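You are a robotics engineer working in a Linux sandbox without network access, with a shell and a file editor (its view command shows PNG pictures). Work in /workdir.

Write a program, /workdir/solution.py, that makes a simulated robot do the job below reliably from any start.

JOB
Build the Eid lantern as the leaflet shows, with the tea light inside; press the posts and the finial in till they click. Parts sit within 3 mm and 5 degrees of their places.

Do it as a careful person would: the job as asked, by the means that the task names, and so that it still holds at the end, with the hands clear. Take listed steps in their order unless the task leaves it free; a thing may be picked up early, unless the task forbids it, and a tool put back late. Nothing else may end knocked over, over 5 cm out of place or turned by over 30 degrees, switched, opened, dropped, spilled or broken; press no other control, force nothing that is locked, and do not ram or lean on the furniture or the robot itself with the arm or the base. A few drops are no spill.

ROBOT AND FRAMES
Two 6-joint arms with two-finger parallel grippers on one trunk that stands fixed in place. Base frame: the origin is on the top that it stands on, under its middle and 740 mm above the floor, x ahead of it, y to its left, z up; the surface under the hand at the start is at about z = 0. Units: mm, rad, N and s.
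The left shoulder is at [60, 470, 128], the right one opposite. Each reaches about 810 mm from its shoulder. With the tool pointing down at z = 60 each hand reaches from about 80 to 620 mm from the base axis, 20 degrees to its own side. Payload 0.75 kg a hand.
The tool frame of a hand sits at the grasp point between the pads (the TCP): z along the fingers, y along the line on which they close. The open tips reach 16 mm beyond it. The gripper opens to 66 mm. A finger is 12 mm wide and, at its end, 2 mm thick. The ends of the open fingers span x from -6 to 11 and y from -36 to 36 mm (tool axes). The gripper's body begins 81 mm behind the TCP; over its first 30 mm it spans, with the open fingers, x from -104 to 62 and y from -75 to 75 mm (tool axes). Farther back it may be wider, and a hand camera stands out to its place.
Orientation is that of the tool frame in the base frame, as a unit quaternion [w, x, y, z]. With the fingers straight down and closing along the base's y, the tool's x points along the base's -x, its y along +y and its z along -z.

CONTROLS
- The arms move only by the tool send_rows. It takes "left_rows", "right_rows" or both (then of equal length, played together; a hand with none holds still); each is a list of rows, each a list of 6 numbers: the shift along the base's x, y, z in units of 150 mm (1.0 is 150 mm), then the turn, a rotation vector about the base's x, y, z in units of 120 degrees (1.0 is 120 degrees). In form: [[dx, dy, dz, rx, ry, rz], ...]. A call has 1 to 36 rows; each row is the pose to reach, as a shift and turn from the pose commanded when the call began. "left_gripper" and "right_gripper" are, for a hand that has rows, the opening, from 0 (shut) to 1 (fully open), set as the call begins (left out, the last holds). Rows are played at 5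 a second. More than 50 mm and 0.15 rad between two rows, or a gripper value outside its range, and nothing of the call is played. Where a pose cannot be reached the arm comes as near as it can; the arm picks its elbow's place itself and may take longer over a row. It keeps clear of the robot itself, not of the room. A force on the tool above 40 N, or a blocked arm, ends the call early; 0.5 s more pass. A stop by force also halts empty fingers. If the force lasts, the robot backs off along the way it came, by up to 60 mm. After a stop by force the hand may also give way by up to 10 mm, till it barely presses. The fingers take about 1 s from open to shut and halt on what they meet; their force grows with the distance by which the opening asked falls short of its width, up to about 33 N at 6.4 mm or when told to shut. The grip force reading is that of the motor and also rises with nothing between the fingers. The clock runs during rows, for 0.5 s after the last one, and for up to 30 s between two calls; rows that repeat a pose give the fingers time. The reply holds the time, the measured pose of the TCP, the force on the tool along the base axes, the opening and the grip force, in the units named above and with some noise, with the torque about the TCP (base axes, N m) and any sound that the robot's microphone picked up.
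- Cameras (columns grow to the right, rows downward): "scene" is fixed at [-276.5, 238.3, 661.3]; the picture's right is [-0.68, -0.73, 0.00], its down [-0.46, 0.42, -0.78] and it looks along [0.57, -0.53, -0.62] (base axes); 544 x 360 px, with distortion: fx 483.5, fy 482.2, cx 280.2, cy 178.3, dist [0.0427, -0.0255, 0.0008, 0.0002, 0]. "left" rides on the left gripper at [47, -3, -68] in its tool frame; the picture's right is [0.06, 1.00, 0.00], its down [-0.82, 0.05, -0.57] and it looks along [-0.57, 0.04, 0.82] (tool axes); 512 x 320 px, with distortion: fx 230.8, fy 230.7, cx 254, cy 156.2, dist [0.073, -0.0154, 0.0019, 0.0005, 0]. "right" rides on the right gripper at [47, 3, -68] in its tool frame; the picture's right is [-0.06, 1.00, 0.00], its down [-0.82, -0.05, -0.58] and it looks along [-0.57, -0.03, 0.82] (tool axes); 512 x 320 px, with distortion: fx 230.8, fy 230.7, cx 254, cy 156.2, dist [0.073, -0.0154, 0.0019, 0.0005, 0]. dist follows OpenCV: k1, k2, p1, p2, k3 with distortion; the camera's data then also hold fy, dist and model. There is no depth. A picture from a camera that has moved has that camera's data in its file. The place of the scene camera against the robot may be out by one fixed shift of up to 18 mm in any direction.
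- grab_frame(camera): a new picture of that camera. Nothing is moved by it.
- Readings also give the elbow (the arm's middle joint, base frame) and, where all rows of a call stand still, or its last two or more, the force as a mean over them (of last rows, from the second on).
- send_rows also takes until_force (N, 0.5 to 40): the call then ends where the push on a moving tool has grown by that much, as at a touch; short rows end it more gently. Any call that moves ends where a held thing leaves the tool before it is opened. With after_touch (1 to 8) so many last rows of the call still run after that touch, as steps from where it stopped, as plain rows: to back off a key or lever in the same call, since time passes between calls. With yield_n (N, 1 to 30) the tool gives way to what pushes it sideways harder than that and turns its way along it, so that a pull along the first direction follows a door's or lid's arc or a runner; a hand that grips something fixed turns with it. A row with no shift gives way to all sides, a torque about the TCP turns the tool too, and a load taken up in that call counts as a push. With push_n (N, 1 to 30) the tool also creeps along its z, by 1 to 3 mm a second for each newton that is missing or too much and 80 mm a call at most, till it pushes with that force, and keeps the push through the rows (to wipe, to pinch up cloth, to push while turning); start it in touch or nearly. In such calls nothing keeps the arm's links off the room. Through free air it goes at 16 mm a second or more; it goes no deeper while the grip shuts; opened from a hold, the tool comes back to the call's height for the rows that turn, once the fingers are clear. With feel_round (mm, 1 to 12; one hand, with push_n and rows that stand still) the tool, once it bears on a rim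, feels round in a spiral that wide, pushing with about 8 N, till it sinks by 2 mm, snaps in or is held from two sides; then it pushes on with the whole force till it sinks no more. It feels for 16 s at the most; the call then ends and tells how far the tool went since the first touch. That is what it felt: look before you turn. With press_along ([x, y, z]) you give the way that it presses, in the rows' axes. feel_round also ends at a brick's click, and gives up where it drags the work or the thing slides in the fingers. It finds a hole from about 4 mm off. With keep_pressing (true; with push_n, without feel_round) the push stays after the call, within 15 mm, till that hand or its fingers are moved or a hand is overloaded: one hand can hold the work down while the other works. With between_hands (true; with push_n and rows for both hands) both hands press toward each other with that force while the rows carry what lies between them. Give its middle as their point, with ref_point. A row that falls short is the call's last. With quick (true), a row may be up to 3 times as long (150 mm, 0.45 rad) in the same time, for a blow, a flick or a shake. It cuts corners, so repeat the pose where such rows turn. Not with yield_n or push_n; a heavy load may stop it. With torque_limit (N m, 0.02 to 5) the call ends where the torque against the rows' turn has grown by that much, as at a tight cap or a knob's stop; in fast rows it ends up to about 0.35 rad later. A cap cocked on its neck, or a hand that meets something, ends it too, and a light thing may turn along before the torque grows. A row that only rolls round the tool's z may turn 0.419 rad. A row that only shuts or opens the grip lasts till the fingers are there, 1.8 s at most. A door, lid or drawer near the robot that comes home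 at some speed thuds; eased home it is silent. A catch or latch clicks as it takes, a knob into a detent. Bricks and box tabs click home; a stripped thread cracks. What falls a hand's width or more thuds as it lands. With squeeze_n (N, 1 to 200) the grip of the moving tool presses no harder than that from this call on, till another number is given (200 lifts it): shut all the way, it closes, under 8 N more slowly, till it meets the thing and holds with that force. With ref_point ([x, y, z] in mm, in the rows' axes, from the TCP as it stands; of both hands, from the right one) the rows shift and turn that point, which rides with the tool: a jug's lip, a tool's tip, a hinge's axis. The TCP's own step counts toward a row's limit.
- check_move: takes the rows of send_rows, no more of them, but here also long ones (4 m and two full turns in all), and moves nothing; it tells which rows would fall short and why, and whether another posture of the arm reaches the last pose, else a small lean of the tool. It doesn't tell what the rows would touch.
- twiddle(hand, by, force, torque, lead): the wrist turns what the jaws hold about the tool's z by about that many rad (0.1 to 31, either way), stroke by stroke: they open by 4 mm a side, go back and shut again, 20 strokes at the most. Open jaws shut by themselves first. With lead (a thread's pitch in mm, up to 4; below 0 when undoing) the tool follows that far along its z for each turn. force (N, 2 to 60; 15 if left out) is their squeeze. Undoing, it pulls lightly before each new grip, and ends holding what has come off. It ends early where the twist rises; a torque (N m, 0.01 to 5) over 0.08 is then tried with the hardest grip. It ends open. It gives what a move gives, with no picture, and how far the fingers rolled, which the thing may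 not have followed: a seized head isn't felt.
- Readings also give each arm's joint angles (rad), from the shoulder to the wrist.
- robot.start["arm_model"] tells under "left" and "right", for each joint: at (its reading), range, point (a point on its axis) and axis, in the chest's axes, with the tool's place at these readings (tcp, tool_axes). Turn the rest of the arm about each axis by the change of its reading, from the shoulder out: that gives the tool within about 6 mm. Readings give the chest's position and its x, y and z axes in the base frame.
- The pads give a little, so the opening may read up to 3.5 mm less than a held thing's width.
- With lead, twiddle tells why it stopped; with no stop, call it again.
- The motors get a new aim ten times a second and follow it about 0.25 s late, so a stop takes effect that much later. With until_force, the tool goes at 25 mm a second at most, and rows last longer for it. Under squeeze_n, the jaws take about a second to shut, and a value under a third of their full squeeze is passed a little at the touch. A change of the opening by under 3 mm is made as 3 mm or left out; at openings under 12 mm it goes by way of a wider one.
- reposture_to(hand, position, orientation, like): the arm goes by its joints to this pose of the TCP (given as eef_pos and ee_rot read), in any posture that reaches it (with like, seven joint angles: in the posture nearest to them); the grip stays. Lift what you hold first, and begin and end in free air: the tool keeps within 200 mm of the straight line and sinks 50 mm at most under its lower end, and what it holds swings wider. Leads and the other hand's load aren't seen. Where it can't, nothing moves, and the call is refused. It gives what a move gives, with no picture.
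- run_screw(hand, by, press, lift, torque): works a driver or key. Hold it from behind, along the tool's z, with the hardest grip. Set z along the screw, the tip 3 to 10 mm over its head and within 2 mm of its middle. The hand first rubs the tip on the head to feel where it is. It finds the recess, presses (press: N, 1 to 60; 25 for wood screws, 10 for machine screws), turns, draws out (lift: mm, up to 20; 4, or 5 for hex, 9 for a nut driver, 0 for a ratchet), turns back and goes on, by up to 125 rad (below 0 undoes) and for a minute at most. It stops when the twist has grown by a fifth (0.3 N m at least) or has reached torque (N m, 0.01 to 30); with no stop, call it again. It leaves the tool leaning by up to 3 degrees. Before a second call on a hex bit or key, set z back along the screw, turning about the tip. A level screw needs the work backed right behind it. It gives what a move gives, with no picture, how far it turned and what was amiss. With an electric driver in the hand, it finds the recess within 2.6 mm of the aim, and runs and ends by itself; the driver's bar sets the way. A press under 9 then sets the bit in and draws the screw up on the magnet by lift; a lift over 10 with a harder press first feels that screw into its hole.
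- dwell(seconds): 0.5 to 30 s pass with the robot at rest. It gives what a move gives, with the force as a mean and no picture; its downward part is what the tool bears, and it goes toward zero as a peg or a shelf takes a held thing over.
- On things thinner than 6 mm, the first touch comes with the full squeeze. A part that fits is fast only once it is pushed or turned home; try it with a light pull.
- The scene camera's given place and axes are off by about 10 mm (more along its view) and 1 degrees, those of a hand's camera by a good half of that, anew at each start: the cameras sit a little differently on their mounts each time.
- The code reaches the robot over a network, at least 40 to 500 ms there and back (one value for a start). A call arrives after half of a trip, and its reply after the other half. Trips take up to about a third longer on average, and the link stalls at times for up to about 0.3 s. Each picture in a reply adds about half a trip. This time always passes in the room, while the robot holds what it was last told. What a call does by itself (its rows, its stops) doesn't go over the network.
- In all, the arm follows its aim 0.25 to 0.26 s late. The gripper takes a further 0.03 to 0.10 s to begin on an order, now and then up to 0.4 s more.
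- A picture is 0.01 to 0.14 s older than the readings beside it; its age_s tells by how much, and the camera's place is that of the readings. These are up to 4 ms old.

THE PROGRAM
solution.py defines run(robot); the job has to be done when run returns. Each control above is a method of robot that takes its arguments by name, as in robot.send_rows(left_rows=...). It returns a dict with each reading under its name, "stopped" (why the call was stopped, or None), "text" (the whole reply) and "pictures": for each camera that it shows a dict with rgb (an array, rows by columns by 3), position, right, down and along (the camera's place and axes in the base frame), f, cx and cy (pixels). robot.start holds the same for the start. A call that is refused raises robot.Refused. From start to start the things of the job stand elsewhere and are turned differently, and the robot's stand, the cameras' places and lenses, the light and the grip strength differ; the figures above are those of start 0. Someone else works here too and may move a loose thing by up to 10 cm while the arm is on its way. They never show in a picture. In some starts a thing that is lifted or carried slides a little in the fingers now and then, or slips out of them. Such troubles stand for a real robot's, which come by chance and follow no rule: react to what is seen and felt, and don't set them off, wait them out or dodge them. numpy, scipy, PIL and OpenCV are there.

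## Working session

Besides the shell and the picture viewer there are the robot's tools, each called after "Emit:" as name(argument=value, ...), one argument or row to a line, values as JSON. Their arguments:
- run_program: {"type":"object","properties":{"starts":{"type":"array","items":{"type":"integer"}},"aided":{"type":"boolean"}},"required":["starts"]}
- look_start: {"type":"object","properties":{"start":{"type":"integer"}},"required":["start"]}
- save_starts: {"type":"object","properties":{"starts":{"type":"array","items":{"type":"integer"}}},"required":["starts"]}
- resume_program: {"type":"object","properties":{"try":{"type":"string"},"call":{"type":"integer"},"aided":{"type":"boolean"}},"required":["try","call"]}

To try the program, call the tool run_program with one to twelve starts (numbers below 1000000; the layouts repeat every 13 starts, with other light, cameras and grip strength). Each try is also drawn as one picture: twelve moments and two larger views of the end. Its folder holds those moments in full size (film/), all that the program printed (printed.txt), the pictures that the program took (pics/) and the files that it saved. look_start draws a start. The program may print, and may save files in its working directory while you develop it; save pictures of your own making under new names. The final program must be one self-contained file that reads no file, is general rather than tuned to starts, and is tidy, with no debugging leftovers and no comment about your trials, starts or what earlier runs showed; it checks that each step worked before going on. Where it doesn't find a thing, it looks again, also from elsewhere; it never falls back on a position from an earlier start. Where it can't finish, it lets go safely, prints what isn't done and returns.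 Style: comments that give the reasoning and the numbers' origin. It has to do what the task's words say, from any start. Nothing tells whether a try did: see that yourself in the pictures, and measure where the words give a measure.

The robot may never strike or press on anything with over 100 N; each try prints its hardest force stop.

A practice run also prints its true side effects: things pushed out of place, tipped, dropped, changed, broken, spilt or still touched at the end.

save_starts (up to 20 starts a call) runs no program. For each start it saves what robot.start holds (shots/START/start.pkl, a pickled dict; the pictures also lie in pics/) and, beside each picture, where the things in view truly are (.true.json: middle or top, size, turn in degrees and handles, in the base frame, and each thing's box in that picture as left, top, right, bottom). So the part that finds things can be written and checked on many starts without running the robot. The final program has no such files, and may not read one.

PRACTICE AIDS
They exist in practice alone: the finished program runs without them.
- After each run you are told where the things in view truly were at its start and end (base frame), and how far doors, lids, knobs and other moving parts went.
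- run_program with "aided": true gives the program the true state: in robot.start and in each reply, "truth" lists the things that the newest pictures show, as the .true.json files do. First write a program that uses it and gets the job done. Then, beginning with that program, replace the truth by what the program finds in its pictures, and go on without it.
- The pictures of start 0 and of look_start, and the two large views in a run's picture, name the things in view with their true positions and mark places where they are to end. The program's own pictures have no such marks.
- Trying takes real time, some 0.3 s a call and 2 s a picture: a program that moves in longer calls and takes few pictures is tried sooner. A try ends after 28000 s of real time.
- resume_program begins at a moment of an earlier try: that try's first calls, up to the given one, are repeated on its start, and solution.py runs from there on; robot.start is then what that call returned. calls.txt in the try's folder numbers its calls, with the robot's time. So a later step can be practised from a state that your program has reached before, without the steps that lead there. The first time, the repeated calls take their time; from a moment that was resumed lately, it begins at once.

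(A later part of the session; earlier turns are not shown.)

```bash
cd /workdir && sed -n 420,641p src/g_job.py; cat x_fall.py x_all.py
```

```text
            for aside, height in grip.views:
                views = [self.reachable(raised(T, height) @ shift(y=aside)) for T in grip.poses(self.world.where(part))]
                k = self.best(views, self.arm.opening, self.obstacles(), headroom=0)
                if k is not None:
                    self.travel(views[k])
                    missing = self.see(part.on, part)
                    if not missing:
                        return True
        return False

    def seated(self, part):
        """Whether a part was last seen down in its seat and upright. A near miss leaves it 4 mm high or more."""
        off = inv(self.seats[part].pose) @ part.pose
        near = np.linalg.norm(off[:2, 3]) < 3 and abs(off[2, 3]) < 2.5
        return part.on is self.seats[part].on and near and tilt_of(off) < 3 * DEG

    def sits(self, part, grip):
        if not self.visit(part, grip):
            raise Lost(f"the {part.name} is not seen in its place")
        return self.seated(part)

    def recover(self, part, grip):
        """Find a lost part. Near its slot in the rack or near its seat, it may have dropped into that;
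        a post may also have landed beside the hole, standing on its peg."""
        if self.held:
            # The fingers may have caught it again by a thin end, such as the tea light's flame.
            self.arm.grip(0)
            self.set_down()
        last, self.held = self.world.where(part)[:2, 3], None
        self.world.put(part, self.world.where(part), self.DROPPED)
        self.rise(45)
        for seat in (self.homes.get(part), self.seats[part]):
            if seat and seat.on and np.linalg.norm(self.over(seat, 0)[:2, 3] - last) < 40:
                self.world.put(part, seat.pose, self.DROPPED, seat.on)
                seen = self.visit(part, grip)
                if part in self.posts:
                    beside = [seat.pose @ shift(x, y, PEG_LENGTH) for x in (-9, 0, 9) for y in (-9, 0, 9)]
                    if self.reconsider(self.arm.look(), part, beside, spread([4, 4, 1], [0.5, 0.5, 12])):
                        self.world.put(part, part.pose, self.DROPPED, seat.on)
                        seen = self.visit(part, grip)
                if seen:
                    return
        self.search(part)


# ---------------------------------------------------------------- the job

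class Job(Handling):
    def __init__(self, robot):
        super().__init__(robot)
        self.to_do = self.posts + [self.tea_light] + self.panels + [self.roof, self.finial]

    def plan(self):
        """Every part's seat, in the leaflet's order.

        The hand will stand the finial up pointing square to the green panels, and its wrist can't do
        that along the line from the shoulder. So the purple panels are to face more nearly that way."""
        x, y, _ = abs(apply(inv(self.base.pose), self.arm.shoulder))
        purple = 0.0 if y > x else 90 * DEG
        self.seats = {post: Seat(self.base, socket, QUARTERS, PEG_LENGTH) for post, socket in zip(self.posts, SOCKETS)}
        self.seats[self.tea_light] = Seat(self.base, shift(z=BASE_TOP), QUARTERS, RING_HEIGHT)
        panels = sorted(self.panels, key=lambda panel: panel.shape is not PANELS["purple"])
        for panel, side in zip(panels, purple + QUARTERS[[0, 2, 1, 3]]):
            self.seats[panel] = Seat(self.base, turn(Z * side) @ shift(y=42, z=BASE_TOP), HALVES, POST_LENGTH)
        self.seats[self.roof] = Seat(self.base, shift(z=POST_TOP - EAVE_DEPTH), QUARTERS, EAVE_DEPTH)
        self.seats[self.finial] = Seat(self.roof, flat(0, 0, purple + 90 * DEG, COLLAR_TOP), HALVES, FINIAL_PEG)

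    @property
    def crescent_grip(self):
        return Grip(3, 28, lambda T: crescent_poses(T, yaw_of(self.over(self.seats[self.finial], 0))), True,
                    [(aside, 45) for aside in (95, -95, 70, -70)])

    def free(self, part):
        """Move a small part aside if the hand won't be able to take it once the earlier parts are in."""
        grip, anyhow = (FINIAL_GRIP, FINIAL_ANYHOW) if part is self.finial else (TEA_LIGHT_GRIP, TEA_LIGHT_ANYHOW)
        order = list(self.seats)
        earlier = [t for t in order[:order.index(part)] if t.root() is not self.base]
        coming = [apply(self.over(self.seats[t], 0), t.shape.cloud()) for t in earlier]
        if self.way_to(part, grip, self.world.where(part), None, earlier, coming) is None:
            self.pick(part, anyhow)
            self.lay(self.free_spot(part.shape.rest, grip, earlier, coming))
        return True

    def stand_up(self, post):
        """Stand a fallen post on its peg. If it has to be taken in a way that won't do for that,
        it is laid down where there is room for a better grip."""
        grips = [POST_BY_TOP] + POST_ANYHOW
        T = self.world.where(post)
        self.pick(post, next((grip for grip in grips if self.way_to(post, grip, T, room=1.5) is not None), grips[-1]))
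        try:
            self.lay(self.free_spot(shift(z=PEG_LENGTH), POST_GRIP))
        except Trouble:
            self.lay(self.free_spot(shift(z=8) @ turn(X * 90 * DEG) @ shift(z=-POST_LENGTH / 2), POST_BY_TOP))

    def set_post(self, post):
        seat = self.seats[post]
        if tilt_of(self.world.where(post)) > 10 * DEG:
            self.stand_up(post)
            return False
        if self.seated(post):
            self.take(post, POST_GRIP)
        else:
            self.pick(post, POST_GRIP, seat)
            self.enter(seat, 36, 5, 8)
        return self.click(seat)

    def set_tea_light(self, light):
        """Square to the base, the hand's body passes between the posts."""
        seat = self.seats[light]
        square_on = Grip(38, 52, lambda T: tea_light_poses(T, yaw_of(self.base.pose) + QUARTERS, height=9))
        if not self.seated(light):
            if light.on is self.base:
                self.pick(light, square_on, ignore=self.posts)
            else:
                self.free(light)
                self.pick(light, TEA_LIGHT_GRIP)
            # It is round, so it is counted as turned the way that the hand holds it.
            light.pose = light.pose @ turn(Z * -yaw_of(aimed(0) @ light.pose))
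            self.enter(seat, 44, 0.5, 3, ignore=self.posts + [self.base])
            self.let_go(seat.pose, self.base, 45, spread([1, 1, 2], [3, 3, 0.01]))
        return self.sits(light, square_on)

    def set_panel(self, panel):
        arm, world, seat = self.arm, self.world, self.seats[panel]
        if not self.seated(panel):
            self.pick(panel, PANEL_GRIP, seat)
            a = self.enter(seat, 2, POST_LENGTH - 14, 0)
            # It goes down till it stands, or till the fingers are about to meet a post.
            posts = np.vstack([apply(world.where(post), POST.cloud()) for post in self.posts])
            lowest = next(h for h in range(0, 200, 2)
                          if self.clearance(self.over(seat, h, a) @ inv(panel.pose), posts, load=False) > 1)
            arm.funnel(panel.pose[:3, 3], self.over(seat, lowest + 1)[:3, 3], 15, 6)
            # The grooves leave it only its height, and it ends no higher than where it is let go.
            drop = (inv(self.over(seat, 0)) @ world.where(panel))[2, 3]
            self.let_go(seat.pose, self.base, 16, spread([0.3, 0.3, np.clip(drop / 2, 0.7, 3)], [0.2] * 3))
        return self.sits(panel, PANEL_GRIP)

    def set_roof(self, roof):
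        """The roof hides the lantern from the hand's camera, so that is looked at from both sides."""
        seat = self.seats[roof]
        if not self.seated(roof):
            self.pick(roof, ROOF_GRIP, seat)
            self.enter(seat, 50, 0, 4, ((110, 35), (-110, 35)))
            self.let_go(seat.pose, self.base, 44, spread([1.5, 1.5, 2.5], [2, 2, 1.5]))
        return self.sits(roof, ROOF_GRIP)

    def set_finial(self, finial):
        """The grip that stands it up holds it from the side, where the wrist gives way under a press.
        So it is only stood in its hole. Then flat pads on the crescent turn it true, and press it from above."""
        seat, world = self.seats[finial], self.world
        if finial.on is None:
            self.free(finial)
            roughly = Seat(seat.on, seat.pose, np.add.outer(HALVES, np.arange(-30, 31, 15) * DEG).ravel(), seat.rim)
            self.pick(finial, FINIAL_GRIP, roughly)
            world.doubt(finial, spread([0, 0, 0], [4, 1, 2]))
            a = self.enter(roughly, 20, 3, 3)
            self.let_go(seat.pose @ flat(0, 0, a, 1), seat.on, 36, spread([0.3, 0.3, 1], [1.5, 1.5, 4]))
        if not self.visit(finial, self.crescent_grip):
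            raise Lost("the finial does not stand in its hole")
        self.take(finial, self.crescent_grip)
        return self.click(seat) and self.sits(finial, self.crescent_grip)

    def do(self, step, part, grip):
        """Repeat a step till it works. A part that is lost on the way is found again. After any other trouble
        a held part is put back, to be taken afresh, and a small one that lies badly is pushed elsewhere."""
        self.earlier_clicks, troubles, last = self.arm.clicks, 0, None
        for _ in range(16):
            try:
                if isinstance(last, Lost):
                    self.recover(part, grip)
                elif self.held:
                    self.put_back()
                elif last and part is not self.roof and part.on is None:
                    self.shove(part)
                last = None
                if step(part):
                    return
            except Lost as loss:
                last = loss
            except Trouble as trouble:
                last, troubles = trouble, troubles + 1
                if troubles == 6:
                    raise
        raise Trouble(f"the {part.name} does not stay in its place")

    def make_room(self):
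        """Where this fails, it is tried again when the part's turn has come."""
        for part, grip in ((self.tea_light, TEA_LIGHT_GRIP), (self.finial, FINIAL_GRIP)):
            with contextlib.suppress(Trouble):
                self.do(self.free, part, grip)

    def assemble(self):
        steps = {POST: (self.set_post, POST_GRIP), TEA_LIGHT: (self.set_tea_light, TEA_LIGHT_GRIP),
                 ROOF: (self.set_roof, ROOF_GRIP), FINIAL: (self.set_finial, self.crescent_grip)}
        for part in [part for part in self.seats if part in self.to_do]:
            step, grip = steps.get(part.shape, (self.set_panel, PANEL_GRIP))
            self.do(step, part, grip)
            self.to_do.remove(part)

    def withdraw(self):
        """Take the hand away. What it still holds is put back, or else set down where it is."""
            if self.held:
                self.put_back()
        with contextlib.suppress(Trouble, Lost):
            self.set_down()
        self.held = None
        with contextlib.suppress(Trouble):
            self.rise(80)


def run(robot):
    job = Job(robot)
    try:
        job.survey()
        job.plan()
        job.make_room()
        job.assemble()
        print("The lantern is built.")
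    except Exception as trouble:  # whatever it was, the hand must not be left holding or pressing
        print(f"Stopped: {trouble}. Not in place: {', '.join(part.name for part in job.to_do)}.")
    job.withdraw()
import random
RNG=random.Random()
@hook(Job,'plan')
def _(old,s):
    old(s); RNG.seed(int(s.base.pose[0,3]*1000))
DROPS={}
def true_of(s,part): return [(t['centre'],t['yaw'],t['tilt']) for t in s.robot.truth if part.name.split()[-1] in t['name']]
@hook(Handling,'hover')
def _(old,s,seat,a,looks):
    part=s.held
    if part.name in globals().get('DROP_PARTS',('tea light','roof')) and part not in DROPS:
        DROPS[part]=1
        path=s.free_route(s.over(seat,seat.rim+looks[0][1],a)@inv(part.pose)); n=RNG.randrange(max(len(path)//4,1),len(path)+1)
        s.arm.follow(path[:n]); s.arm.straight(s.reachable(shift(RNG.uniform(-5,5),RNG.uniform(-5,5),3)@s.arm.tool()@turn([RNG.uniform(-.1,.1),RNG.uniform(-.1,.1),0])))
        s.arm.grip(min(s.arm.opening+16,66)); log('   !! DROP',part.name,n,len(path),rel(s)); s.arm.look(); log('   !! true',true_of(s,part)); raise Lost('the part has left the fingers')
    return old(s,seat,a,looks)
@hook(Bench,'search')
def _(old,s,thing):
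    try: old(s,thing)
    finally: log('   !! search ends',thing.name,None if thing.pose is None else (s.world.where(thing)[:3,3].round(),round(tilt_of(s.world.where(thing))/DEG)),'true',true_of(s,thing))
@hook(Job,'assemble')
def _(old,s):
    s.to_do.remove(s.finial); old(s)
CP=[-1]
@hook(Job,'__init__')
def _(old,s,robot):
    old(s,robot); DEV['job']=s
@hook(Job,'plan')
def _(old,s):
    old(s); checkpoint(s,'survey')
@hook(Job,'do')
def _(old,s,*a):
    CP[0]+=1
    try: old(s,*a)
    except Exception:
        log(traceback.format_exc()); checkpoint(s,'fail'); raise
    checkpoint(s,'%02d'%CP[0])
@hook(Job,'survey')
def _(old,s):
    try: old(s)
    except Exception:
        log(traceback.format_exc()); raise
final_run=run
def run(robot):
    if 'RESUME' not in globals(): return final_run(Rec(robot))
    J=begin(robot,RESUME); J.robot.n=CALL; CP[0]=FIRST-1
    J.to_do=list(J.seats)[max(FIRST-2,0):]
    try:
        globals().get('prelude',lambda J:0)(J)
        if FIRST<2: CP[0]=-1; J.make_room()
        J.assemble(); print('built')
    except Exception as e:
        log(traceback.format_exc()); print('FAILED',repr(e))
    J.withdraw()
```

```bash
cd /workdir && cat src/a_head.py src/e_world.py; cat ev.sh res.sh ed.py relook.py devhooks.py
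```

```text
"""Builds the Eid lantern with the right arm, in the leaflet's order: four posts into the base, the tea light,
the purple panels, the green ones, the roof, and the finial with its crescent parallel to the green panels.

The arm's readings are out by millimetres and degrees, and the parts have about a millimetre of play. So the
hand's camera leads: edge models of the parts are fitted to its pictures, and one filter learns from them
where the things are, how the held part sits in the fingers, and what the arm's errors are. The base stays
where it stands, and the left arm only gets out of the way.
"""
import contextlib
import itertools

import cv2
import numpy as np
from scipy.spatial import ConvexHull
from scipy.spatial.transform import Rotation


# ---------------------------------------------------------------- rigid motions (4 x 4, mm and rad)

X, Y, Z = np.eye(3)
DEG = np.pi / 180
QUARTERS = np.arange(4) * 90 * DEG
HALVES = QUARTERS[::2]
ALL_ROUND = np.arange(24) * 15 * DEG


def pose(R=None, p=(0, 0, 0)):
    T = np.eye(4)
    if R is not None:
        T[:3, :3] = R
    T[:3, 3] = p
    return T


def shift(x=0.0, y=0.0, z=0.0):
    return pose(p=(x, y, z))


def turn(rotvec):
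    return pose(cv2.Rodrigues(np.array(rotvec, float))[0])


def flat(x, y, yaw, z=0.0):
    """An upright pose."""
    return shift(x, y, z) @ turn(Z * yaw)


def nudge(v):
    """The pose for six numbers: a shift and a rotation vector."""
    return pose(turn(v[3:6])[:3, :3], v[:3])


def six(T):
    return np.r_[T[:3, 3], Rotation.from_matrix(T[:3, :3]).as_rotvec()]


def inv(T):
    return pose(T[:3, :3].T, -T[:3, :3].T @ T[:3, 3])


def apply(T, points):
    return np.asarray(points, float) @ T[:3, :3].T + T[:3, 3]


def unit(v):
    return v / np.maximum(np.linalg.norm(v, axis=-1, keepdims=True), 1e-12)


def wrap(angle, period=2 * np.pi):
    return (angle + period / 2) % period - period / 2


def yaw_of(T):
    return np.arctan2(T[1, 0] - T[0, 1], T[0, 0] + T[1, 1])


def tilt_of(T):
    return np.arccos(np.clip(T[2, 2], -1, 1))


def gap(A, B):
    """The shift and the rotation vector, in the outer frame's axes, that take pose A to pose B."""
    return np.r_[B[:3, 3] - A[:3, 3], Rotation.from_matrix(B[:3, :3] @ A[:3, :3].T).as_rotvec()]


def moved(T, v):
    """The reverse of gap()."""
    return pose(turn(v[3:])[:3, :3] @ T[:3, :3], T[:3, 3] + v[:3])


# ---------------------------------------------------------------- where things are

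class Thing:
    """A shape with its pose on what carries it: the table (None), another thing, or the arm."""

    def __init__(self, name, shape, slot):
        self.name, self.shape, self.slot = name, shape, slot
        self.pose, self.on = None, None

    def root(self):
        return self.on.root() if isinstance(self.on, Thing) else self


class World:
    """The things' poses and the arm's errors, with one covariance for all (an extended Kalman filter).

    Every picture so improves both, and most of all the place of a held part against its target."""

    def __init__(self, arm):
        self.arm, self.things = arm, []
        self.cov = np.diag(arm.ERROR_SPREAD ** 2)
        self.last_q = arm.q

    def add(self, name, shape):
        thing = Thing(name, shape, len(self.cov) + np.arange(6))
        self.cov = np.pad(self.cov, (0, 6))
        self.things.append(thing)
        return thing

    def put(self, thing, T, spread, on=None):
        """Start afresh with a thing."""
        thing.pose, thing.on = T, on
        self.cov[thing.slot] = 0
        self.cov[:, thing.slot] = 0
        self.doubt(thing, spread)

    def doubt(self, thing, spread):
        """Let a thing have shifted and turned by so much: a held one in the tool's frame, any other in
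        its own. If that lies on its side, its y is taken to be up, however it has rolled."""
        effect, axes = np.eye(6), thing.pose[:3, :3]
        if thing.on is self.arm:
            effect[:3, 3:] = np.cross(np.eye(3), thing.pose[:3, 3]).T
        else:
            lying = np.array([np.cross(Z, axes[:, 2]), Z, axes[:, 2]]).T
            effect[:3, :3] = effect[3:, 3:] = axes if abs(axes[2, 2]) > 0.5 else lying
        self.cov[np.ix_(thing.slot, thing.slot)] += effect * np.square(spread) @ effect.T

    def where(self, thing):
        carrier = np.eye(4) if thing.on is None else self.arm.tool() if thing.on is self.arm else self.where(thing.on)
        return carrier @ thing.pose

    def known(self, thing):
        return thing.pose is not None and (thing.on in (None, self.arm) or self.known(thing.on))

    def fit(self, pictures, wanted, reach=20.0):
        """Fit the wanted things to some pictures, changing nothing yet."""
        arm = self.arm
        free = list(dict.fromkeys(list(wanted) + [t.root() for t in wanted]))
        shown = list(wanted) + [t for t in self.things if self.known(t) and t not in wanted]
        slots = np.concatenate([np.arange(len(arm.errors))] + [t.slot for t in free])
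        part = {t: slice(len(arm.errors) + 6 * k, len(arm.errors) + 6 * k + 6) for k, t in enumerate(free)}
        fingers = {picture: fingers_in(picture, arm.mount, picture.opening) for picture in pictures}

        def items(picture, x):
            to_camera = {arm: inv(arm.mount), None: inv(arm.camera(picture, arm.errors + x[:len(arm.errors)]))}

            def place(t):
                if t not in to_camera:
                    to_camera[t] = place(t.on) @ (moved(t.pose, x[part[t]]) if t in part else t.pose)
                return to_camera[t]
            return [(picture, t.shape, place(t), t in wanted) for t in shown] + fingers[picture]

        # What the error model leaves out grows with the way that the joints have come since the last fit.
        cov = self.cov.copy()
        way = np.linalg.norm(pictures[-1].q - self.last_q)
        seat = np.arange(len(arm.errors) - 6, len(arm.errors))
        cov[seat, seat] += np.repeat([0.4, 0.08 * DEG], 3) ** 2 * min(way + 0.02, 1.5)
        fit = Fit(lambda x: [item for p in pictures for item in items(p, x)], cov[np.ix_(slots, slots)], reach=reach)
        fit.picture, fit.slots, fit.before = pictures[-1], slots, cov
        counts, found, quality = (np.reshape(list(figure.values()), (len(pictures), -1))
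                                  for figure in (fit.count, fit.found, fit.quality))
        weights = counts / np.maximum(counts.sum(0), 1)
        fit.counts, fit.shares, fit.merits = (dict(zip(wanted, figure.sum(0)))
                                              for figure in (counts, found * weights, quality * weights))
        fit.poses = {t: moved(t.pose, fit.x[part[t]]) for t in wanted}
        fit.shows = lambda t: fit.counts[t] >= 12 and fit.shares[t] > t.shape.least_share
        return fit

    def keep(self, fit):
        """Take a fit over. What was not in it follows as far as its errors go together with those that were."""
        inner = fit.before[np.ix_(fit.slots, fit.slots)]
        gain = np.linalg.solve(inner, fit.before[fit.slots]).T
        change = gain @ fit.x
        cov = fit.before - gain @ (inner - fit.cov) @ gain.T
        self.cov, self.last_q = (cov + cov.T) / 2, fit.picture.q
        self.arm.errors = self.arm.errors + change[:len(self.arm.errors)]
        for thing in self.things:
            if thing.pose is not None:
                thing.pose = moved(thing.pose, change[thing.slot])


class Plan:
    """The table from above, put together from pictures: colour maps at any height on a 2.5 mm grid.
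    What lies behind the fingers, or behind the `hiding` things, is left out."""

    CELL = 2.5

    def __init__(self, world, pictures, low, high, hiding=()):
        arm = world.arm
        self.xy = np.stack(np.meshgrid(*[np.arange(a, b, self.CELL) for a, b in zip(low, high)]), -1)
        self.views, self._maps = [], {}
        for picture in pictures:
            free = np.ones(picture.rgb.shape[:2], np.float32)
            to_camera = inv(arm.camera(picture))
            in_view = [(t.shape, inv(arm.mount) @ t.pose if t.on is arm else to_camera @ world.where(t))
                       for t in hiding]
            for shape, T in in_view + [item[1:3] for item in fingers_in(picture, arm.mount, picture.opening)]:
                for _, corners in shape.solids:
                    ends = apply(T, corners)
                    lines = np.vstack([np.linspace(a, ends, 12).reshape(-1, 3) for a in ends])
                    outline = picture.project(lines[lines[:, 2] > 6]).clip(-2000, 2000)
                    if len(outline):
                        cv2.fillConvexPoly(free, cv2.convexHull(outline.astype(np.int32)), 0)
            self.views.append((picture, to_camera, cv2.erode(free, np.ones((7, 7)))))

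    def colour(self, colour, z):
        """The mean likeness to a colour at height z, and where any picture shows that level."""
        if (colour, z) not in self._maps:
            total = weight = 0
            for picture, to_camera, free in self.views:
                points = apply(to_camera, np.dstack([self.xy, np.full(self.xy.shape[:2], z)]))
                pixels = picture.project(points)
                # Steep views count most, since tall things hide least in them.
                steep = (inv(to_camera)[2, 3] - z) / np.linalg.norm(points, axis=2)
                shows = picture.sample(pixels, free) * picture.inside(pixels, 1) * (points[..., 2] > 20) * steep ** 6
                total, weight = total + shows * picture.sample(pixels, picture.map(colour)), weight + shows
            self._maps[colour, z] = (total / np.maximum(weight, 1e-6)).astype(np.float32), weight > 0.01
        return self._maps[colour, z]

    def sweep(self, shape, floor=0.0, allowed=True, most=4):
        """The best places for a shape by its colour patches, as (score up to 1, place), the best first."""
        reach = max(np.abs(points[:, :2]).max() for _, points, _ in shape.patches) * 1.45
        half = int(reach / self.CELL) + 1
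        yaws = np.linspace(0, shape.repeats, int(shape.repeats * min(reach, 130) / 8) + 1, endpoint=False)
        best, best_yaw = np.full(self.xy.shape[:2], -9.0), np.zeros(self.xy.shape[:2])
        for yaw in yaws:
            score = 0
            for colour, points, weight in shape.patches:
                like, seen = self.colour(colour, points[0, 2] + floor)
                cells = np.round(apply(turn(Z * yaw), points)[:, :2] / self.CELL).astype(int) + half
                kernel = np.zeros((2 * half + 1,) * 2, np.float32)
                np.add.at(kernel, (cells[:, 1], cells[:, 0]), weight / len(cells))
                # What no picture shows neither speaks for a place nor against it.
                score = score + cv2.filter2D(np.where(seen, like, np.float32(0.3)), -1, kernel)
            best_yaw, best = np.where(score > best, yaw, best_yaw), np.maximum(best, score)
        best = np.where(allowed, best / sum(max(weight, 0) for _, _, weight in shape.patches), -9)
        places = []
        for _ in range(most):
            cell = np.unravel_index(best.argmax(), best.shape)
            places.append((best[cell], flat(*self.xy[cell], best_yaw[cell], floor)))
            best[np.linalg.norm(self.xy - self.xy[cell], axis=2) < 30] = -9
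        return places

    def gold(self, points):
        """The pictures' votes on whether points in space are gold: up to 1 each for, and 1.5 against."""
        votes = 0
        for picture, to_camera, free in self.views:
            seen = apply(to_camera, points)
            pixels = picture.project(seen)
            # Closing fills a post's dark groove, and blurring makes its middle count most.
            like = cv2.morphologyEx(picture.map("gold"), cv2.MORPH_CLOSE, np.ones((5, 5)))
            vote = np.minimum(4 * picture.sample(pixels, cv2.GaussianBlur(like, (0, 0), 2)) - 1.5, 1)
            votes = votes + vote * picture.sample(pixels, free) * picture.inside(pixels) * (seen[..., 2] > 20)
        return votes

    def bar(self, allowed):
        """The pose of the middle of the gold bar, as long as a post and leaning anyhow, that the pictures
        best agree on; None if there is none. Guesses through pairs of gold points are bettered by trial."""
        rng, xy = np.random.default_rng(0), self.xy[::2, ::2]
        grid = np.vstack([np.dstack([xy, np.full(xy.shape[:2], z)]) for z in range(8, 125, 5)])
        votes = np.where(np.vstack([allowed[::2, ::2]] * (len(grid) // len(xy))), self.gold(grid), 0)
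        points = grid[votes > max(0.6 * votes.max(), 1.2)]
        if len(points) < 8:
            return None
        ends = points[rng.integers(len(points), size=(20000, 2))]
        apart = np.linalg.norm(ends[:, 1] - ends[:, 0], axis=1)
        ends = ends[(apart > 10) & (apart < POST_LENGTH)]
        along = np.r_[np.linspace(-46, 46, 13), -60, 60]
        for scatter in (10, 6, 4, 3, 2, 1.5, 1, 0):
            middle, axis = ends.mean(1, keepdims=True), unit(np.diff(ends, axis=1))
            votes, ends = self.gold(middle + along[:, None] * axis), middle + POST_LENGTH / 2 * axis * [[-1], [1]]
            # Gold beyond its ends counts against it, and so does sinking into the table.
            score = votes[:, :-2].sum(1) - 2 * votes[:, -2:].clip(0).sum(1) + (ends[..., 2].min(1) - 6).clip(max=0)
            ends = np.repeat(ends[np.argsort(-score)[:40]], 40, 0)
            ends += rng.normal(0, scatter, ends.shape)
        if not len(ends) or score.max() < 13:
            return None
        axis = unit(ends[0, 1] - ends[0, 0])
        across = unit(np.cross(Z, axis))
        return pose(np.array([across, np.cross(axis, across), axis]).T, ends[0].mean(0))
#!/bin/bash
# events and attempts per step of a run
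for d in runs/$1_start*; do
 echo -n "${d#runs/}: "; awk '/== checkpoint/{if($3!="survey"&&$3>="02")printf "%d",n; n=0} /look/&&prev~/inch|push/{n++} !/!!/{prev=$0}' $d/log.txt; echo " $(cat $d/printed.txt | head -3 | cut -c1-200)"
 grep -h "!!\|MISSING\|pop\|thud" $d/log.txt | sed -e 's/  */ /g' -e 's/look .*MISSING/MISSING/' -e 's/grip.*//' | cut -c1-${2:-120} | sed 's/^/      /'
done
#!/bin/bash
# res.sh RUN_startS CP [experiment]: build for resuming after checkpoint CP; prints the call
c=$(grep "== checkpoint $2" runs/$1/log.txt | awk '{print $5}')
f=$(( 10#${2/survey/-1} + 1 )) 2>/dev/null || f=0
echo "RESUME='/workdir/runs/$1/cp_$2.pkl'; CALL=$c; FIRST=$f" > /tmp/x_cfg.py
./build.sh /tmp/x_cfg.py $3 x_all.py; echo "try $1 call $c"
def edit(p,*pairs):
    p='/workdir/'+p; s=open(p).read()
    for a,b in pairs:
        assert s.count(a)==1,(p,s.count(a),a)
        s=s.replace(a,b)
    open(p,'w').write(s)
from dev import *
import os
_c=os.getcwd(); os.chdir('/workdir/tmp'); exec(open('/workdir/devhooks.py').read().split("@hook(Arm,'send')")[0]); 
_h=open('/workdir/devhooks.py').read(); exec(_h[_h.index('def overlay'):_h.index("@hook(World,'fit')")]); os.chdir(_c)
def load(f):
    st,pd,need=pickle.load(open(f,'rb'))
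    n=int(f.split('_start')[1].split('/')[0]); J=Job(Fake(n if os.path.exists(f'/workdir/shots/{n}') else n%13)); restore(J,st)
    p=Picture.__new__(Picture); p.__dict__=pd; p.rgb=p.rgb.astype(np.float32)
    return J,p,[J.world.things[i] for i in need]
if __name__=='__main__':
    ims=[]; x0,y0,x1,y1,sc=map(int,sys.argv[1].split(','))
    for f in sys.argv[2:]:
        J,p,need=load(f); fit=J.world.fit([p],J.with_load(*need))
        print(f[-7:-4],' '.join('%s %.2f/%d'%(t.name[:6],fit.shares[t],fit.counts[t]) for t in fit.shares if fit.counts[t]),'s%.1f'%fit.surprise)
        ims.append(overlay(fit,p,sc)[y0*sc:y1*sc,x0*sc:x1*sc])
    sheet(ims,'/workdir/tmp/s.png',min(len(ims),max(1,1600//((x1-x0)*sc))),1)


# ======== development only
import pickle, os, time, traceback, copy
np.set_printoptions(precision=2, suppress=True, linewidth=200)
class Rec:
    def __init__(s, robot): s.r=robot; s.start=robot.start; s.Refused=robot.Refused; s.n=0; s.last=None; s.truth=robot.start.get('truth'); s.t=0; s.npic=0
    def watch(s):
        seen=s.__dict__.setdefault('seen',{})
        for t in s.truth:
            if any(k in t['name'] for k in ('base','rack','roof','tea','finial','board')):
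                c=np.array(t['centre']); old=seen.get(t['name']); J=DEV['job']
                held=J is not None and J.held is not None and J.held.name.split()[0] in t['name']
                if old is not None and not held and not old[1] and np.linalg.norm(c-old[0])>8: log('!! MOVED',t['name'],old[0],'->',c,'yaw',t['yaw'],'tilt',t['tilt'])
                seen[t['name']]=(c,held)
    def __getattr__(s,name):
        if name.startswith('__'): raise AttributeError(name)
        def call(**kw):
            s.n+=1; r=getattr(s.r,name)(**kw)
            if r.get('truth'):
                s.truth=r['truth']; s.watch()
            if name=='grab_frame': s.npic+=1
            s.t=r.get('t',s.t); s.last=r
            return r
        return call
LOG=open('log.txt','w'); DEV={'verbose':True,'draw':True,'job':None,'point':None}
def log(*a): print(*a,file=LOG,flush=True)
def hook(cls,name):
    def deco(f):
        old=getattr(cls,name)
        setattr(cls,name,lambda s,*a,**k:f(old,s,*a,**k))
    return deco
def rel(J):
    """held thing against the base, else the tool in the world"""
    if J is None: return ''
    if J.held is not None and J.base.pose is not None:
        T=inv(J.base.pose)@J.world.where(J.held); v=six(turn(Z*-(yaw_of(T)-wrap(yaw_of(T),np.pi/2)))@T)
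        return 'held %s %s'%(T[:3,3],v[3:]/DEG)
    return 'tool %s'%J.arm.tool()[:3,3].round(1)
@hook(Arm,'send')
def _(old,s,aims,opening=None,**k):
    import sys
    try: ok=old(s,aims,opening,**k)
    except Lost:
        log('%3d %6.1f !! LOST'%(s.robot.n,s.robot.t),DEV['job'].held and DEV['job'].held.name,rel(DEV['job']),'o%.1f'%s.opening,s.stopped,s.robot.last['text'].partition('heard')[2][:40]); raise
    r=s.robot.last
    extra=[l for l in r['text'].split('\n') if not l.startswith(('t:','left_','right_','chest','right joints'))]
    f=sys._getframe(2); who=f.f_code.co_name
    if who=='follow': who=f.f_back.f_code.co_name
    if s.side=='right': log('%3d %6.1f %-8s'%(s.robot.n,s.robot.t,who),rel(DEV['job']),'F',s.force.round(1),'o%.1f'%s.opening,s.stopped or '',' '.join(extra)[:200])
    return ok
def overlay(fit,pic,scale=2):
    im=(255*np.clip(pic.rgb/255,0,1)**0.75).astype(np.uint8)[:,:,::-1]
    im=cv2.resize(im,None,fx=scale,fy=scale,interpolation=cv2.INTER_CUBIC)
    for i,m in fit.marks.items():
        if not len(m.points) or m.picture is not pic: continue
        T=fit.items[i][2]; g,w=m.choose(T,1.5); uv=pic.project(apply(T,m.points))
        for p,ww in zip(uv,w):
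            cv2.circle(im,tuple(int(v) for v in ((p+0.5)*scale-0.5)*16),12,(0,255,0) if ww>0.15 else (0,0,255),-1,cv2.LINE_AA,4)
    return im
def state(J):
    W=J.world; idx=lambda o: None if o is None else 'arm' if o is J.arm else W.things.index(o)
    return copy.deepcopy(dict(arm={k:v for k,v in J.arm.__dict__.items() if k!='robot'},cov=W.cov,last_q=W.last_q,leaflet=J.leaflet,held=idx(J.held),
        things=[(t.name,t.pose,idx(t.on)) for t in W.things],extra={k:v for k,v in J.__dict__.items() if k in ('fixtures',)},seats=[(idx(t),idx(s.on),s.pose,s.turns,s.rim) for t,s in J.seats.items()],homes=[(idx(t),idx(s.on),s.pose,s.turns,s.rim) for t,s in J.homes.items()]))
def restore(J,st):
    st=copy.deepcopy(st); W=J.world; J.arm.__dict__.update(st['arm']); W.cov,W.last_q,J.leaflet=np.pad(st['cov'],(0,len(W.cov)-len(st['cov']))),st['last_q'],st['leaflet']
    ref=lambda i: None if i is None else J.arm if i=='arm' else W.things[i]
    for t,(name,T,on) in zip(W.things,st['things']):
        t.name,t.pose,t.on=name,T,ref(on)
        if 'panel' in name: t.shape=PANELS[name.split()[0]]
    J.held=ref(st['held']); J.__dict__.update(st['extra']); J.seats={ref(t):Seat(ref(o),*r) for t,o,*r in st.get('seats',[])}; J.homes={ref(t):Seat(ref(o),*r) for t,o,*r in st.get('homes',[])}
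def checkpoint(J,tag):
    n=J.robot.n; pickle.dump(state(J),open('cp_%s.pkl'%tag,'wb')); log('== checkpoint',tag,'call',n,'t',J.robot.t)
@hook(World,'fit')
def _(old,s,pic,wanted,*a,**k):
    fit=old(s,pic,wanted,*a,**k); DEV['fit']=fit
    return fit
@hook(Bench,'study')
def _(old,s,pic,*needed):
    n=s.robot.n; before=rel(s); held=None if s.held is None else s.held.pose.copy()
    fresh=s.robot.last is not None and 'pictures' in s.robot.last and not hasattr(pic,'n'); pic.n=n
    if DEV['draw'] and fresh and s.finial.pose is not None:
        p=copy.copy(pic); p._maps={}; p.rgb=pic.rgb.astype(np.float16)
        pickle.dump((state(s),p.__dict__,[s.world.things.index(t) for t in needed]),open('look_%03d.pkl'%n,'wb'))
    missing=old(s,pic,*needed); fit=DEV['fit']
    if s.finial.pose is not None:
        log('%3d   look'%n,' '.join('%s %.2f/%d'%(t.name[:6],fit.shares[t],fit.counts[t]) for t in fit.shares if fit.counts[t]),'s%.1f'%fit.surprise,
            'MISSING %s'%[t.name for t in missing] if missing else '','' if held is None else 'grip %s'%(gap(held,s.held.pose)*[1,1,1,57.3,57.3,57.3]),'->',rel(s))
        if DEV['draw']: cv2.imwrite('fit_%03d.jpg'%n,overlay(fit,pic))
    return missing
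@hook(Handling,'follow_slide')
def _(old,s,pic):
    a=s.held.pose; old(s,pic)
    if s.held.pose is not a: log('%3d   !! SLIDE'%s.robot.n,s.held.name,gap(a,s.held.pose)*[1,1,1,57.3,57.3,57.3])
@hook(Bench,'search')
def _(old,s,thing,*a,**k):
    log('%3d   !! SEARCH'%s.robot.n,thing.name); r=old(s,thing,*a,**k); log('   found',thing.name,six(s.world.where(thing))*[1,1,1,57.3,57.3,57.3]); return r
@hook(Handling,'sits')
def _(old,s,part,*a,**k):
    ok=old(s,part,*a,**k); log('  seated' if ok else '  !! NOT seated',part.name,six(inv(s.seats[part].pose)@part.pose)*[1,1,1,57.3,57.3,57.3]); return ok
@hook(Trouble,'__init__')
def _(old,s,*a):
    old(s,*a); log('   !! %s'%type(s).__name__,*a)
@hook(Lost,'__init__')
def _(old,s,*a):
    old(s,*a)
    if 'fingers' not in a[0]: log('   !! Lost',*a)
@hook(Handling,'shove')
def _(old,s,part):
    log('   !! SHOVE',part.name,part.pose[:3,3]); old(s,part); log('   shoved to',part.pose[:3,3])
def begin(robot,resume=None):
    J=Job(Rec(robot)); DEV['job']=J
    if resume:
        st=pickle.load(open(resume,'rb')); restore(J,st[0] if isinstance(st,tuple) else st)
    return J
```

```bash
cd /workdir && cat src/b_vision.py
```

```text
# ---------------------------------------------------------------- pictures and colours

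# Colours as (log R/G, log B/G) in a picture balanced on the table top, with how far they stray
# between light and shade. Hue survives shading far better than brightness does.
TABLE_HUE = np.array([0.10, -0.215])
COLOURS = {
    "table": (TABLE_HUE, (0.06, 0.06)),
    "gold": ((0.25, -0.85), (0.13, 0.27)),
    "green": ((-0.52, -0.20), (0.20, 0.16)),
    "purple": ((0.42, 0.70), (0.20, 0.28)),
    "felt": ((-0.07, 0.13), (0.07, 0.11)),
    "wood": ((0.25, -0.33), (0.10, 0.15)),
    "white": ((0.01, -0.04), (0.045, 0.075)),
    "card": ((0.06, -0.13), (0.10, 0.14)),
    "black": ((0.01, -0.02), (0.15, 0.2)),
    "any": ((0.0, 0.0), (1e3, 1e3)),
}
COLOUR_NAMES = list(COLOURS)
ANY, BLACK, CARD = (COLOUR_NAMES.index(n) for n in ("any", "black", "card"))
HUE_MEAN = np.array([COLOURS[n][0] for n in COLOUR_NAMES])
HUE_SPREAD = np.array([COLOURS[n][1] for n in COLOUR_NAMES])


def hue(rgb):
    """Log colour ratios; the offset of 4 grey levels keeps the grain of dark pixels from ruling."""
    logs = np.log(rgb + 4.0)
    return np.stack([logs[..., 0] - logs[..., 1], logs[..., 2] - logs[..., 1]], -1)


def likeness(rgb, colour):
    """0 to 1: how well pixels fit a colour (an index, or an array of them that broadcasts)."""
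    like = np.exp(-0.5 * (((hue(rgb) - HUE_MEAN[colour]) / HUE_SPREAD[colour]) ** 2).sum(-1))
    dark, light = np.clip((95 - rgb.max(-1)) / 35, 0, 1), np.clip((rgb.max(-1) - 40) / 30, 0, 1)
    return like * np.where(colour == BLACK, dark, np.where(colour == CARD, light, 1))


def table_gains(pictures):
    """Channel gains that give the table top, the commonest bright warm hue, its standard colour."""
    pixels = np.vstack([cv2.blur(rgb, (5, 5))[:110:3, ::3].reshape(-1, 3) for rgb in pictures]).astype(float)
    hues = hue(pixels)
    near = (pixels[:, 1] > 80) & (np.abs(hues - TABLE_HUE) < (0.17, 0.15)).all(1)
    if near.sum() < 200:
        return np.ones(3)
    centre = np.median(hues[near], 0)
    for _ in range(6):
        inner = near & (np.abs(hues - centre) < 0.06).all(1)
        if inner.sum() > 50:
            centre = hues[inner].mean(0)
    red, blue = np.exp(TABLE_HUE - centre)
    return np.array([red, 1, blue]) * np.clip(150 / np.median(pixels[near, 1]), 0.7, 1.4)


class Picture:
    """One picture with its lens. `read` is the camera's pose as the robot gives it."""

    def __init__(self, data, gains=1.0):
        self.rgb = (data["rgb"] * gains).astype(np.float32)
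        self.size = np.array(self.rgb.shape[1::-1])
        self.focal = np.array([data["f"], data.get("fy", data["f"])])
        self.centre = np.array([data["cx"], data["cy"]])
        self.dist = np.array(data.get("dist", np.zeros(5)), float)
        axes = np.array([data["right"], data["down"], data["along"]]).T
        self.read = pose(Rotation.from_matrix(axes).as_matrix(), data["position"])
        self._maps = {}

    def project(self, points):
        """Camera-frame points to pixels. Far outside the view the lens polynomial is held still."""
        xy = points[..., :2] / np.maximum(points[..., 2:], 1.0)
        x, y = xy[..., 0], xy[..., 1]
        r2 = np.minimum(x * x + y * y, 2.5)
        k1, k2, p1, p2, k3 = self.dist
        radial = 1 + r2 * (k1 + r2 * (k2 + r2 * k3))
        xs, ys = np.clip(x, -2, 2), np.clip(y, -2, 2)
        bent = np.stack([x * radial + 2 * p1 * xs * ys + p2 * (r2 + 2 * xs * xs),
                         y * radial + p1 * (r2 + 2 * ys * ys) + 2 * p2 * xs * ys], -1)
        return bent * self.focal + self.centre

    def rays(self, pixels):
        """Pixels to camera-frame directions with z = 1."""
        K = np.array([[self.focal[0], 0, self.centre[0]], [0, self.focal[1], self.centre[1]], [0, 0, 1]])
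        xy = cv2.undistortPoints(np.array(pixels, float).reshape(-1, 1, 2), K, self.dist)[:, 0]
        return np.c_[xy, np.ones(len(xy))]

    def inside(self, pixels, margin=0):
        return ((pixels >= margin) & (pixels <= self.size - 1 - margin)).all(-1)

    def sample(self, pixels, image=None):
        image = self.rgb if image is None else image
        grid = pixels.reshape(pixels.shape[0], -1, 2).astype(np.float32)
        out = cv2.remap(image, grid, None, cv2.INTER_LINEAR, borderMode=cv2.BORDER_REPLICATE)
        return out.reshape(pixels.shape[:-1] + image.shape[2:])

    def map(self, colour):
        """The likeness of every pixel to a named colour."""
        if colour not in self._maps:
            smooth = cv2.GaussianBlur(self.rgb, (0, 0), 0.8)
            # Grey has the hue of white, but is darker than the table (150) even where white is shaded.
            bright = np.clip((smooth[..., 1] - 80) / 50, 0, 1) if colour == "white" else 1
            self._maps[colour] = (bright * likeness(smooth, COLOUR_NAMES.index(colour))).astype(np.float32)
        return self._maps[colour]


# ---------------------------------------------------------------- shapes: edges to look for, solids that hide

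class Shape:
    """A rigid thing. Each edge has two sides, each a face's (normal, way across the face, colour).

    `rest` is how it lies on a level top, and it looks the same when turned there by `repeats`. By colours
    alone that can be mistaken for any of `mixups`. Its edges are looked at every `step` px, and it counts
    as seen where `least_share` of them are."""

    def __init__(self, least_share=0.5, step=3.0):
        self.least_share, self.step = least_share, step
        self.edges, self.solids, self.corners, self.patches = [], [], np.zeros((0, 3)), []
        self.rest, self.repeats, self.mixups = np.eye(4), 2 * np.pi, []
        self._table = self._cloud = None

    def solid(self, points):
        """A convex block that hides what lies behind it."""
        points = np.array(points, float)
        self.solids.append((np.unique(ConvexHull(points).equations.round(4), axis=0), points))
        self.corners = np.vstack([self.corners, points])
        return self

    def mesh(self, faces, creases=False):
        """Edges from (corners, colour) faces, anticlockwise from outside. An edge between two faces of one
        colour counts only as an outline, unless it is sharp and `creases` says that shading shows it."""
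        sides = {}
        for corners, colour in faces:
            corners = np.array(corners, float)
            normal = unit(np.cross(corners - corners[0], np.roll(corners, -1, 0) - corners[0]).sum(0))
            for a, b in zip(corners, np.roll(corners, -1, 0)):
                key = tuple(sorted([tuple(a.round(3)), tuple(b.round(3))]))
                way = unit(np.cross(normal, b - a))
                sides.setdefault(key, []).append((normal, way * ((corners - a) @ way).max(), colour))
        for (a, b), both in sides.items():
            if len(both) == 2 and a != b:
                shaded = creases and both[0][0] @ both[1][0] < 0.85
                self.edges.append((a, b, both[0], both[1], shaded or both[0][2] != both[1][2]))
        return self

    def stack(self, rings, colours, hides=True, creases=False):
        """A body through rings of corners, from the bottom up. `colours` names the bottom, each band
        and the top; a bottom or top named None is left open, so that its rim is not looked for."""
        rings = [np.array(r, float) for r in rings]
        faces = [(rings[0][::-1], colours[0]), (rings[-1], colours[-1])]
        for low, high, colour in zip(rings, rings[1:], colours[1:]):
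            n = len(low)
            faces += [([low[i], low[(i + 1) % n], high[(i + 1) % n], high[i]], colour) for i in range(n)]
            if hides and abs(high - low)[:, 2].max() > 0:
                self.solid(np.vstack([low, high]))
        return self.mesh([f for f in faces if f[1]], creases)

    def line(self, a, b, normal, way, colour, other="any"):
        """A border on a flat face: `colour` lies on the side that `way` points to."""
        normal, way = np.array(normal, float), 10 * unit(np.array(way, float))
        self.edges.append((a, b, (normal, way, colour), (normal, -way, other), True))
        return self

    def patch(self, colour, points, weight=1.0):
        """Level points that show this colour from above as it rests; with a weight below 0, that do not."""
        self.patches.append((colour, np.array(points, float), weight))
        return self

    def lying(self, repeats, rest=None, mixups=()):
        self.repeats, self.rest, self.mixups = repeats, self.rest if rest is None else rest, list(mixups)
        return self

    def table(self):
        if self._table is None:
            t = {"a": [e[0] for e in self.edges], "b": [e[1] for e in self.edges],
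                 "normal": [(e[2][0], e[3][0]) for e in self.edges],
                 "way": [(e[2][1], e[3][1]) for e in self.edges],
                 "colour": [[COLOUR_NAMES.index(side[2]) for side in e[2:4]] for e in self.edges],
                 "crease": [e[4] for e in self.edges]}
            self._table = {k: np.array(v) for k, v in t.items()}
        return self._table

    def cloud(self):
        """Points some 7 mm apart on all edges and level tops, which stand for the shape as an obstacle."""
        if self._cloud is None:
            points = [border(e[:2], 7) for e in self.edges]
            for planes, corners in self.solids:
                (x0, y0, _), (x1, y1, z) = corners.min(0), corners.max(0)
                top = np.array([(x, y, z) for x in np.arange(x0, x1, 7) for y in np.arange(y0, y1, 7)])
                points.append(top[(top @ planes[:, :3].T + planes[:, 3]).max(1) < 0.1])
            points = np.vstack(points)
            self._cloud = points[np.unique(np.round(points / 4), axis=0, return_index=True)[1]]
        return self._cloud

    def distance(self, points):
        """How near points (own frame) come to the solids; too little near corners, never too much."""
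        return min((points @ planes[:, :3].T + planes[:, 3]).max(1).min(initial=99) for planes, _ in self.solids)

    def hides(self, eye, points, margin):
        """Which points (own frame) lie behind this shape, grown by `margin` mm, as seen from `eye`."""
        hidden = np.zeros(len(points), bool)
        ray = points - eye
        for planes, _ in self.solids:
            height = planes[:, :3] @ eye + planes[:, 3] - margin
            rate = ray @ planes[:, :3].T
            t = -height / np.where(np.abs(rate) < 1e-9, 1e-9, rate)
            enter = np.where(rate < 0, t, 0).max(1)
            hidden |= enter < np.where(rate >= 0, t, 1).min(1).clip(max=1)
        return hidden


def square(half, z, half_y=None, at=(0, 0)):
    half_y = half if half_y is None else half_y
    return [(at[0] + sx * half, at[1] + sy * half_y, z) for sx, sy in ((-1, -1), (1, -1), (1, 1), (-1, 1))]


def circle(radius, z, n=24):
    angles = np.arange(n) * 2 * np.pi / n
    radius *= 1 + (1 - np.cos(np.pi / n)) / 2  # corners outside by as much as the flats are inside
    return np.c_[radius * np.cos(angles), radius * np.sin(angles), np.full(n, float(z))]


def border(corners, step=9.0):
    """Points along the sides of a polygon."""
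    corners = np.array(corners, float)
    return np.vstack([np.linspace(a, b, int(np.linalg.norm(b - a) / step) + 1, endpoint=False)
                      for a, b in zip(corners, np.roll(corners, -1, 0))])


class Marks:
    """Points on the edges of one shape that show in one picture."""

    def __init__(self, picture, shape, T, others):
        t = shape.table()
        eye = inv(T)[:3, 3]
        sight = unit(eye - (t["a"] + t["b"]) / 2)
        facing = np.einsum("ejk,ek->ej", t["normal"], sight)
        shows = facing > 0
        both = shows.all(1)
        edge = np.flatnonzero(shows.any(1) & (~both | t["crease"]))
        ends = picture.project(apply(T, np.stack([t["a"][edge], t["b"][edge]])))
        count = np.clip(np.linalg.norm(ends[1] - ends[0], axis=1) / shape.step + 0.5, 1, 70).astype(int)
        # Only a card's corners tell where it is within its own plane, so each of them counts six times.
        corner = (t["colour"][edge] == CARD).all(1)
        along = [[0.5] * 6 if c else (np.arange(n) + 0.5) / n for n, c in zip(count, corner)]
        edge, along = np.repeat(edge, [len(a) for a in along]), np.concatenate(along or [[]])[:, None]
        side = np.where(both, 0, shows[:, 1])[edge]
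        points = t["a"][edge] * (1 - along) + t["b"][edge] * along
        seen = apply(T, points)
        pixel = picture.project(seen)
        tangent = unit(picture.project(apply(T, points + 0.1 * unit(t["b"] - t["a"])[edge])) - pixel)
        normal = tangent[:, ::-1] * (1, -1)
        widths = [((picture.project(apply(T, points + 0.01 * t["way"][edge, k])) - pixel) * normal).sum(1) * 100
                  for k in (side, 1 - side)]
        normal *= np.where(widths[0] > 0, -1, 1)[:, None]
        keep = (seen[:, 2] > 15) & picture.inside(pixel, 3) & ~shape.hides(eye, points, -0.25)
        # An edge is left out within 3 px of a nearer thing, whose own outline would be taken for it.
        for other, U in others:
            if keep.any():
                to_other = inv(U)
                depth = max(np.linalg.norm(apply(U, other.corners), axis=1).min(), 40)
                nearer = seen[keep] - 4 * unit(seen[keep])
                keep[keep] = ~other.hides(to_other[:3, 3], apply(to_other, nearer), 3 * depth / picture.focal[0])
        inner, outer = t["colour"][edge, side], np.where(both[edge], t["colour"][edge, 1], ANY)
        # A side's colour is taken 2 px from the edge, but in the middle of a card's narrow rim (in half
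        # pixels). The face of a card that is seen edge-on has no colour of its own to go by.
        depth = [np.where(c == CARD, np.abs(w).round().clip(2, 4), 4) for c, w in zip((inner, outer), widths)]
        if (t["colour"] == CARD).any():
            inner, outer = (np.where((c != CARD) & (np.abs(w) < 9), ANY, c) for c, w in zip((inner, outer), widths))
            keep &= (inner != ANY) | (outer != ANY)
        self.picture, self.points, self.pixel = picture, points[keep], pixel[keep]
        self.normal, self.inner, self.outer = normal[keep], inner[keep], outer[keep]
        self.depth = [d[keep, None].astype(int) for d in depth]

    def search(self, reach):
        """Along each mark's normal, rate every half pixel as a step from its inner to its outer colour."""
        self.steps = np.arange(-reach - 2, reach + 2.01, 0.5)
        if not len(self.points):
            self.rating = self.peak = np.zeros((0, len(self.steps) - 8))
            self.steps = self.steps[4:-4]
            return self
        line = self.pixel[:, None] + self.steps[None, :, None] * self.normal[:, None]
        aside = (self.normal[:, ::-1] * (1, -1))[:, None]
        profile = sum(self.picture.sample(line + k * aside) for k in (-1, 0, 1)) / 3
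        slope = np.linalg.norm(profile[:, 3:] + profile[:, 2:-1] - profile[:, 1:-2] - profile[:, :-3], axis=2)
        slope = (slope[:, 1:] + slope[:, :-1]) / 4
        before, here, after = slope[:, 1:-3], slope[:, 2:-2], slope[:, 3:-1]
        rows, at = np.arange(len(profile))[:, None], np.arange(4, profile.shape[1] - 4)
        near, far = profile[rows, at - self.depth[0]], profile[rows, at + self.depth[1]]
        inner, outer = self.inner[:, None], self.outer[:, None]
        # One of the rims that meet in a card's corner may lie in deep shade.
        sides = np.array([likeness(near, inner), likeness(far, outer)])
        fits = np.where((inner == CARD) & (outer == CARD), sides.max(0), np.sqrt(sides.prod(0)))
        ends = np.where(inner == ANY, likeness(near, outer), likeness(far, inner))
        ends = np.where(inner == outer, 1, 1 - np.where(inner == CARD, 0.6, 0.8) * ends)
        self.steps = self.steps[4:-4]
        # 8 grey levels per pixel is well above the grain and below the faintest real edge.
        self.rating = here ** 2 / (here ** 2 + 8.0 ** 2) * fits * ends * self.picture.inside(line[:, 4:-4], 2)
        self.rating *= (here >= before) & (here > after)
        self.peak = self.steps + 0.25 * (after - before) / np.maximum(2 * here - before - after, 1e-6)
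        return self

    def offsets(self, T):
        return ((self.picture.project(apply(T, self.points)) - self.pixel) * self.normal).sum(1)

    def choose(self, T, width):
        """For each mark the best rated step near where pose T puts it: how far off it is, and its weight."""
        if not len(self.points):
            return np.zeros(0), np.zeros(0)
        miss = self.peak - self.offsets(T)[:, None]
        weight = self.rating / (1 + (miss / width) ** 2) ** 2
        best = np.arange(len(miss)), weight.argmax(1)
        return miss[best], weight[best]


class Fit:
    """Moves parameters till the edges of shapes lie on the edges in pictures.

    `scene(x)` lists (picture, shape, pose in the camera's frame, whether to fit it); things in one
    picture hide each other. `cov` says how far the parameters may lie from 0. Each item's edges are
    sought as far off as that allows, `reach` px at the most, and then ever nearer. After the fit,
    `count[i]` is the number of item i's marks, `found[i]` the share of them with a matching edge, and
    `quality[i]` a finer measure, from 0 to 1, of how strong those edges are and how well they are met.
    """

    PIXEL_SIGMA = 0.6  # generous, since the errors of neighbouring marks are not independent

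    def __init__(self, scene, cov, start=None, reach=20.0):
        self.x = np.zeros(len(cov)) if start is None else np.array(start, float)
        self.items, stiff = scene(self.x), np.linalg.inv(cov)
        deltas = np.minimum(np.diag(cov) ** 0.5 * 0.01, 1e-3)
        for last_round in range(9, -1, -1):
            self.marks = {i: Marks(pic, shape, T, [(o[1], o[2]) for j, o in enumerate(self.items)
                                                   if j != i and o[0] is pic and o[1].solids])
                          for i, (pic, shape, T, wanted) in enumerate(self.items) if wanted}
            slopes = self._slopes(scene, deltas)
            doubts = {i: np.sqrt(((s @ cov) * s).sum(1).max(initial=0)) for i, s in slopes.items()}
            reaches = {i: np.ceil(np.clip(3 * doubt, 2, reach)) for i, doubt in doubts.items()}
            for i, m in self.marks.items():
                m.search(reaches[i])
            slopes = np.vstack(list(slopes.values()))
            sigma = np.concatenate([np.full(len(m.points), max(self.PIXEL_SIGMA, 0.15 * reaches[i]))
                                    for i, m in self.marks.items()])
            for narrowing in (0.8, 0.6, 0.45, 0.35):
                chosen = [m.choose(self.items[i][2], max(narrowing * reaches[i], 0.8)) for i, m in self.marks.items()]
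                miss, weight = (np.concatenate(c) for c in zip(*chosen))
                weighted = slopes.T * weight / sigma ** 2
                self.cov = np.linalg.inv(weighted @ slopes + stiff)
                self.x = self.x + self.cov @ (weighted @ miss - stiff @ self.x)
                self.items = scene(self.x)
            if max(reaches.values()) <= 2 or not last_round:
                break
            reach = max(np.floor(0.55 * max(reaches.values())), 2)
        self.surprise = np.sqrt(self.x @ stiff @ self.x)
        self.count = {i: len(m.points) for i, m in self.marks.items()}
        self.found = {i: (m.choose(self.items[i][2], 1.5)[1] > 0.15).sum() / max(self.count[i], 1)
                      for i, m in self.marks.items()}
        self.quality = {i: m.choose(self.items[i][2], 0.7)[1].sum() / max(self.count[i], 1)
                        for i, m in self.marks.items()}

    def _slopes(self, scene, deltas):
        """For each item, how far its marks move across their edges for a unit of each parameter."""
        now = {i: m.offsets(self.items[i][2]) for i, m in self.marks.items()}
        slopes = {i: np.zeros((len(offsets), len(deltas))) for i, offsets in now.items()}
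        for k, delta in enumerate(np.diag(deltas)):
            items = scene(self.x + delta)
            for i, m in self.marks.items():
                if np.abs(items[i][2] - self.items[i][2]).max() > 1e-11:
                    slopes[i][:, k] = (m.offsets(items[i][2]) - now[i]) / deltas[k]
        return slopes
```

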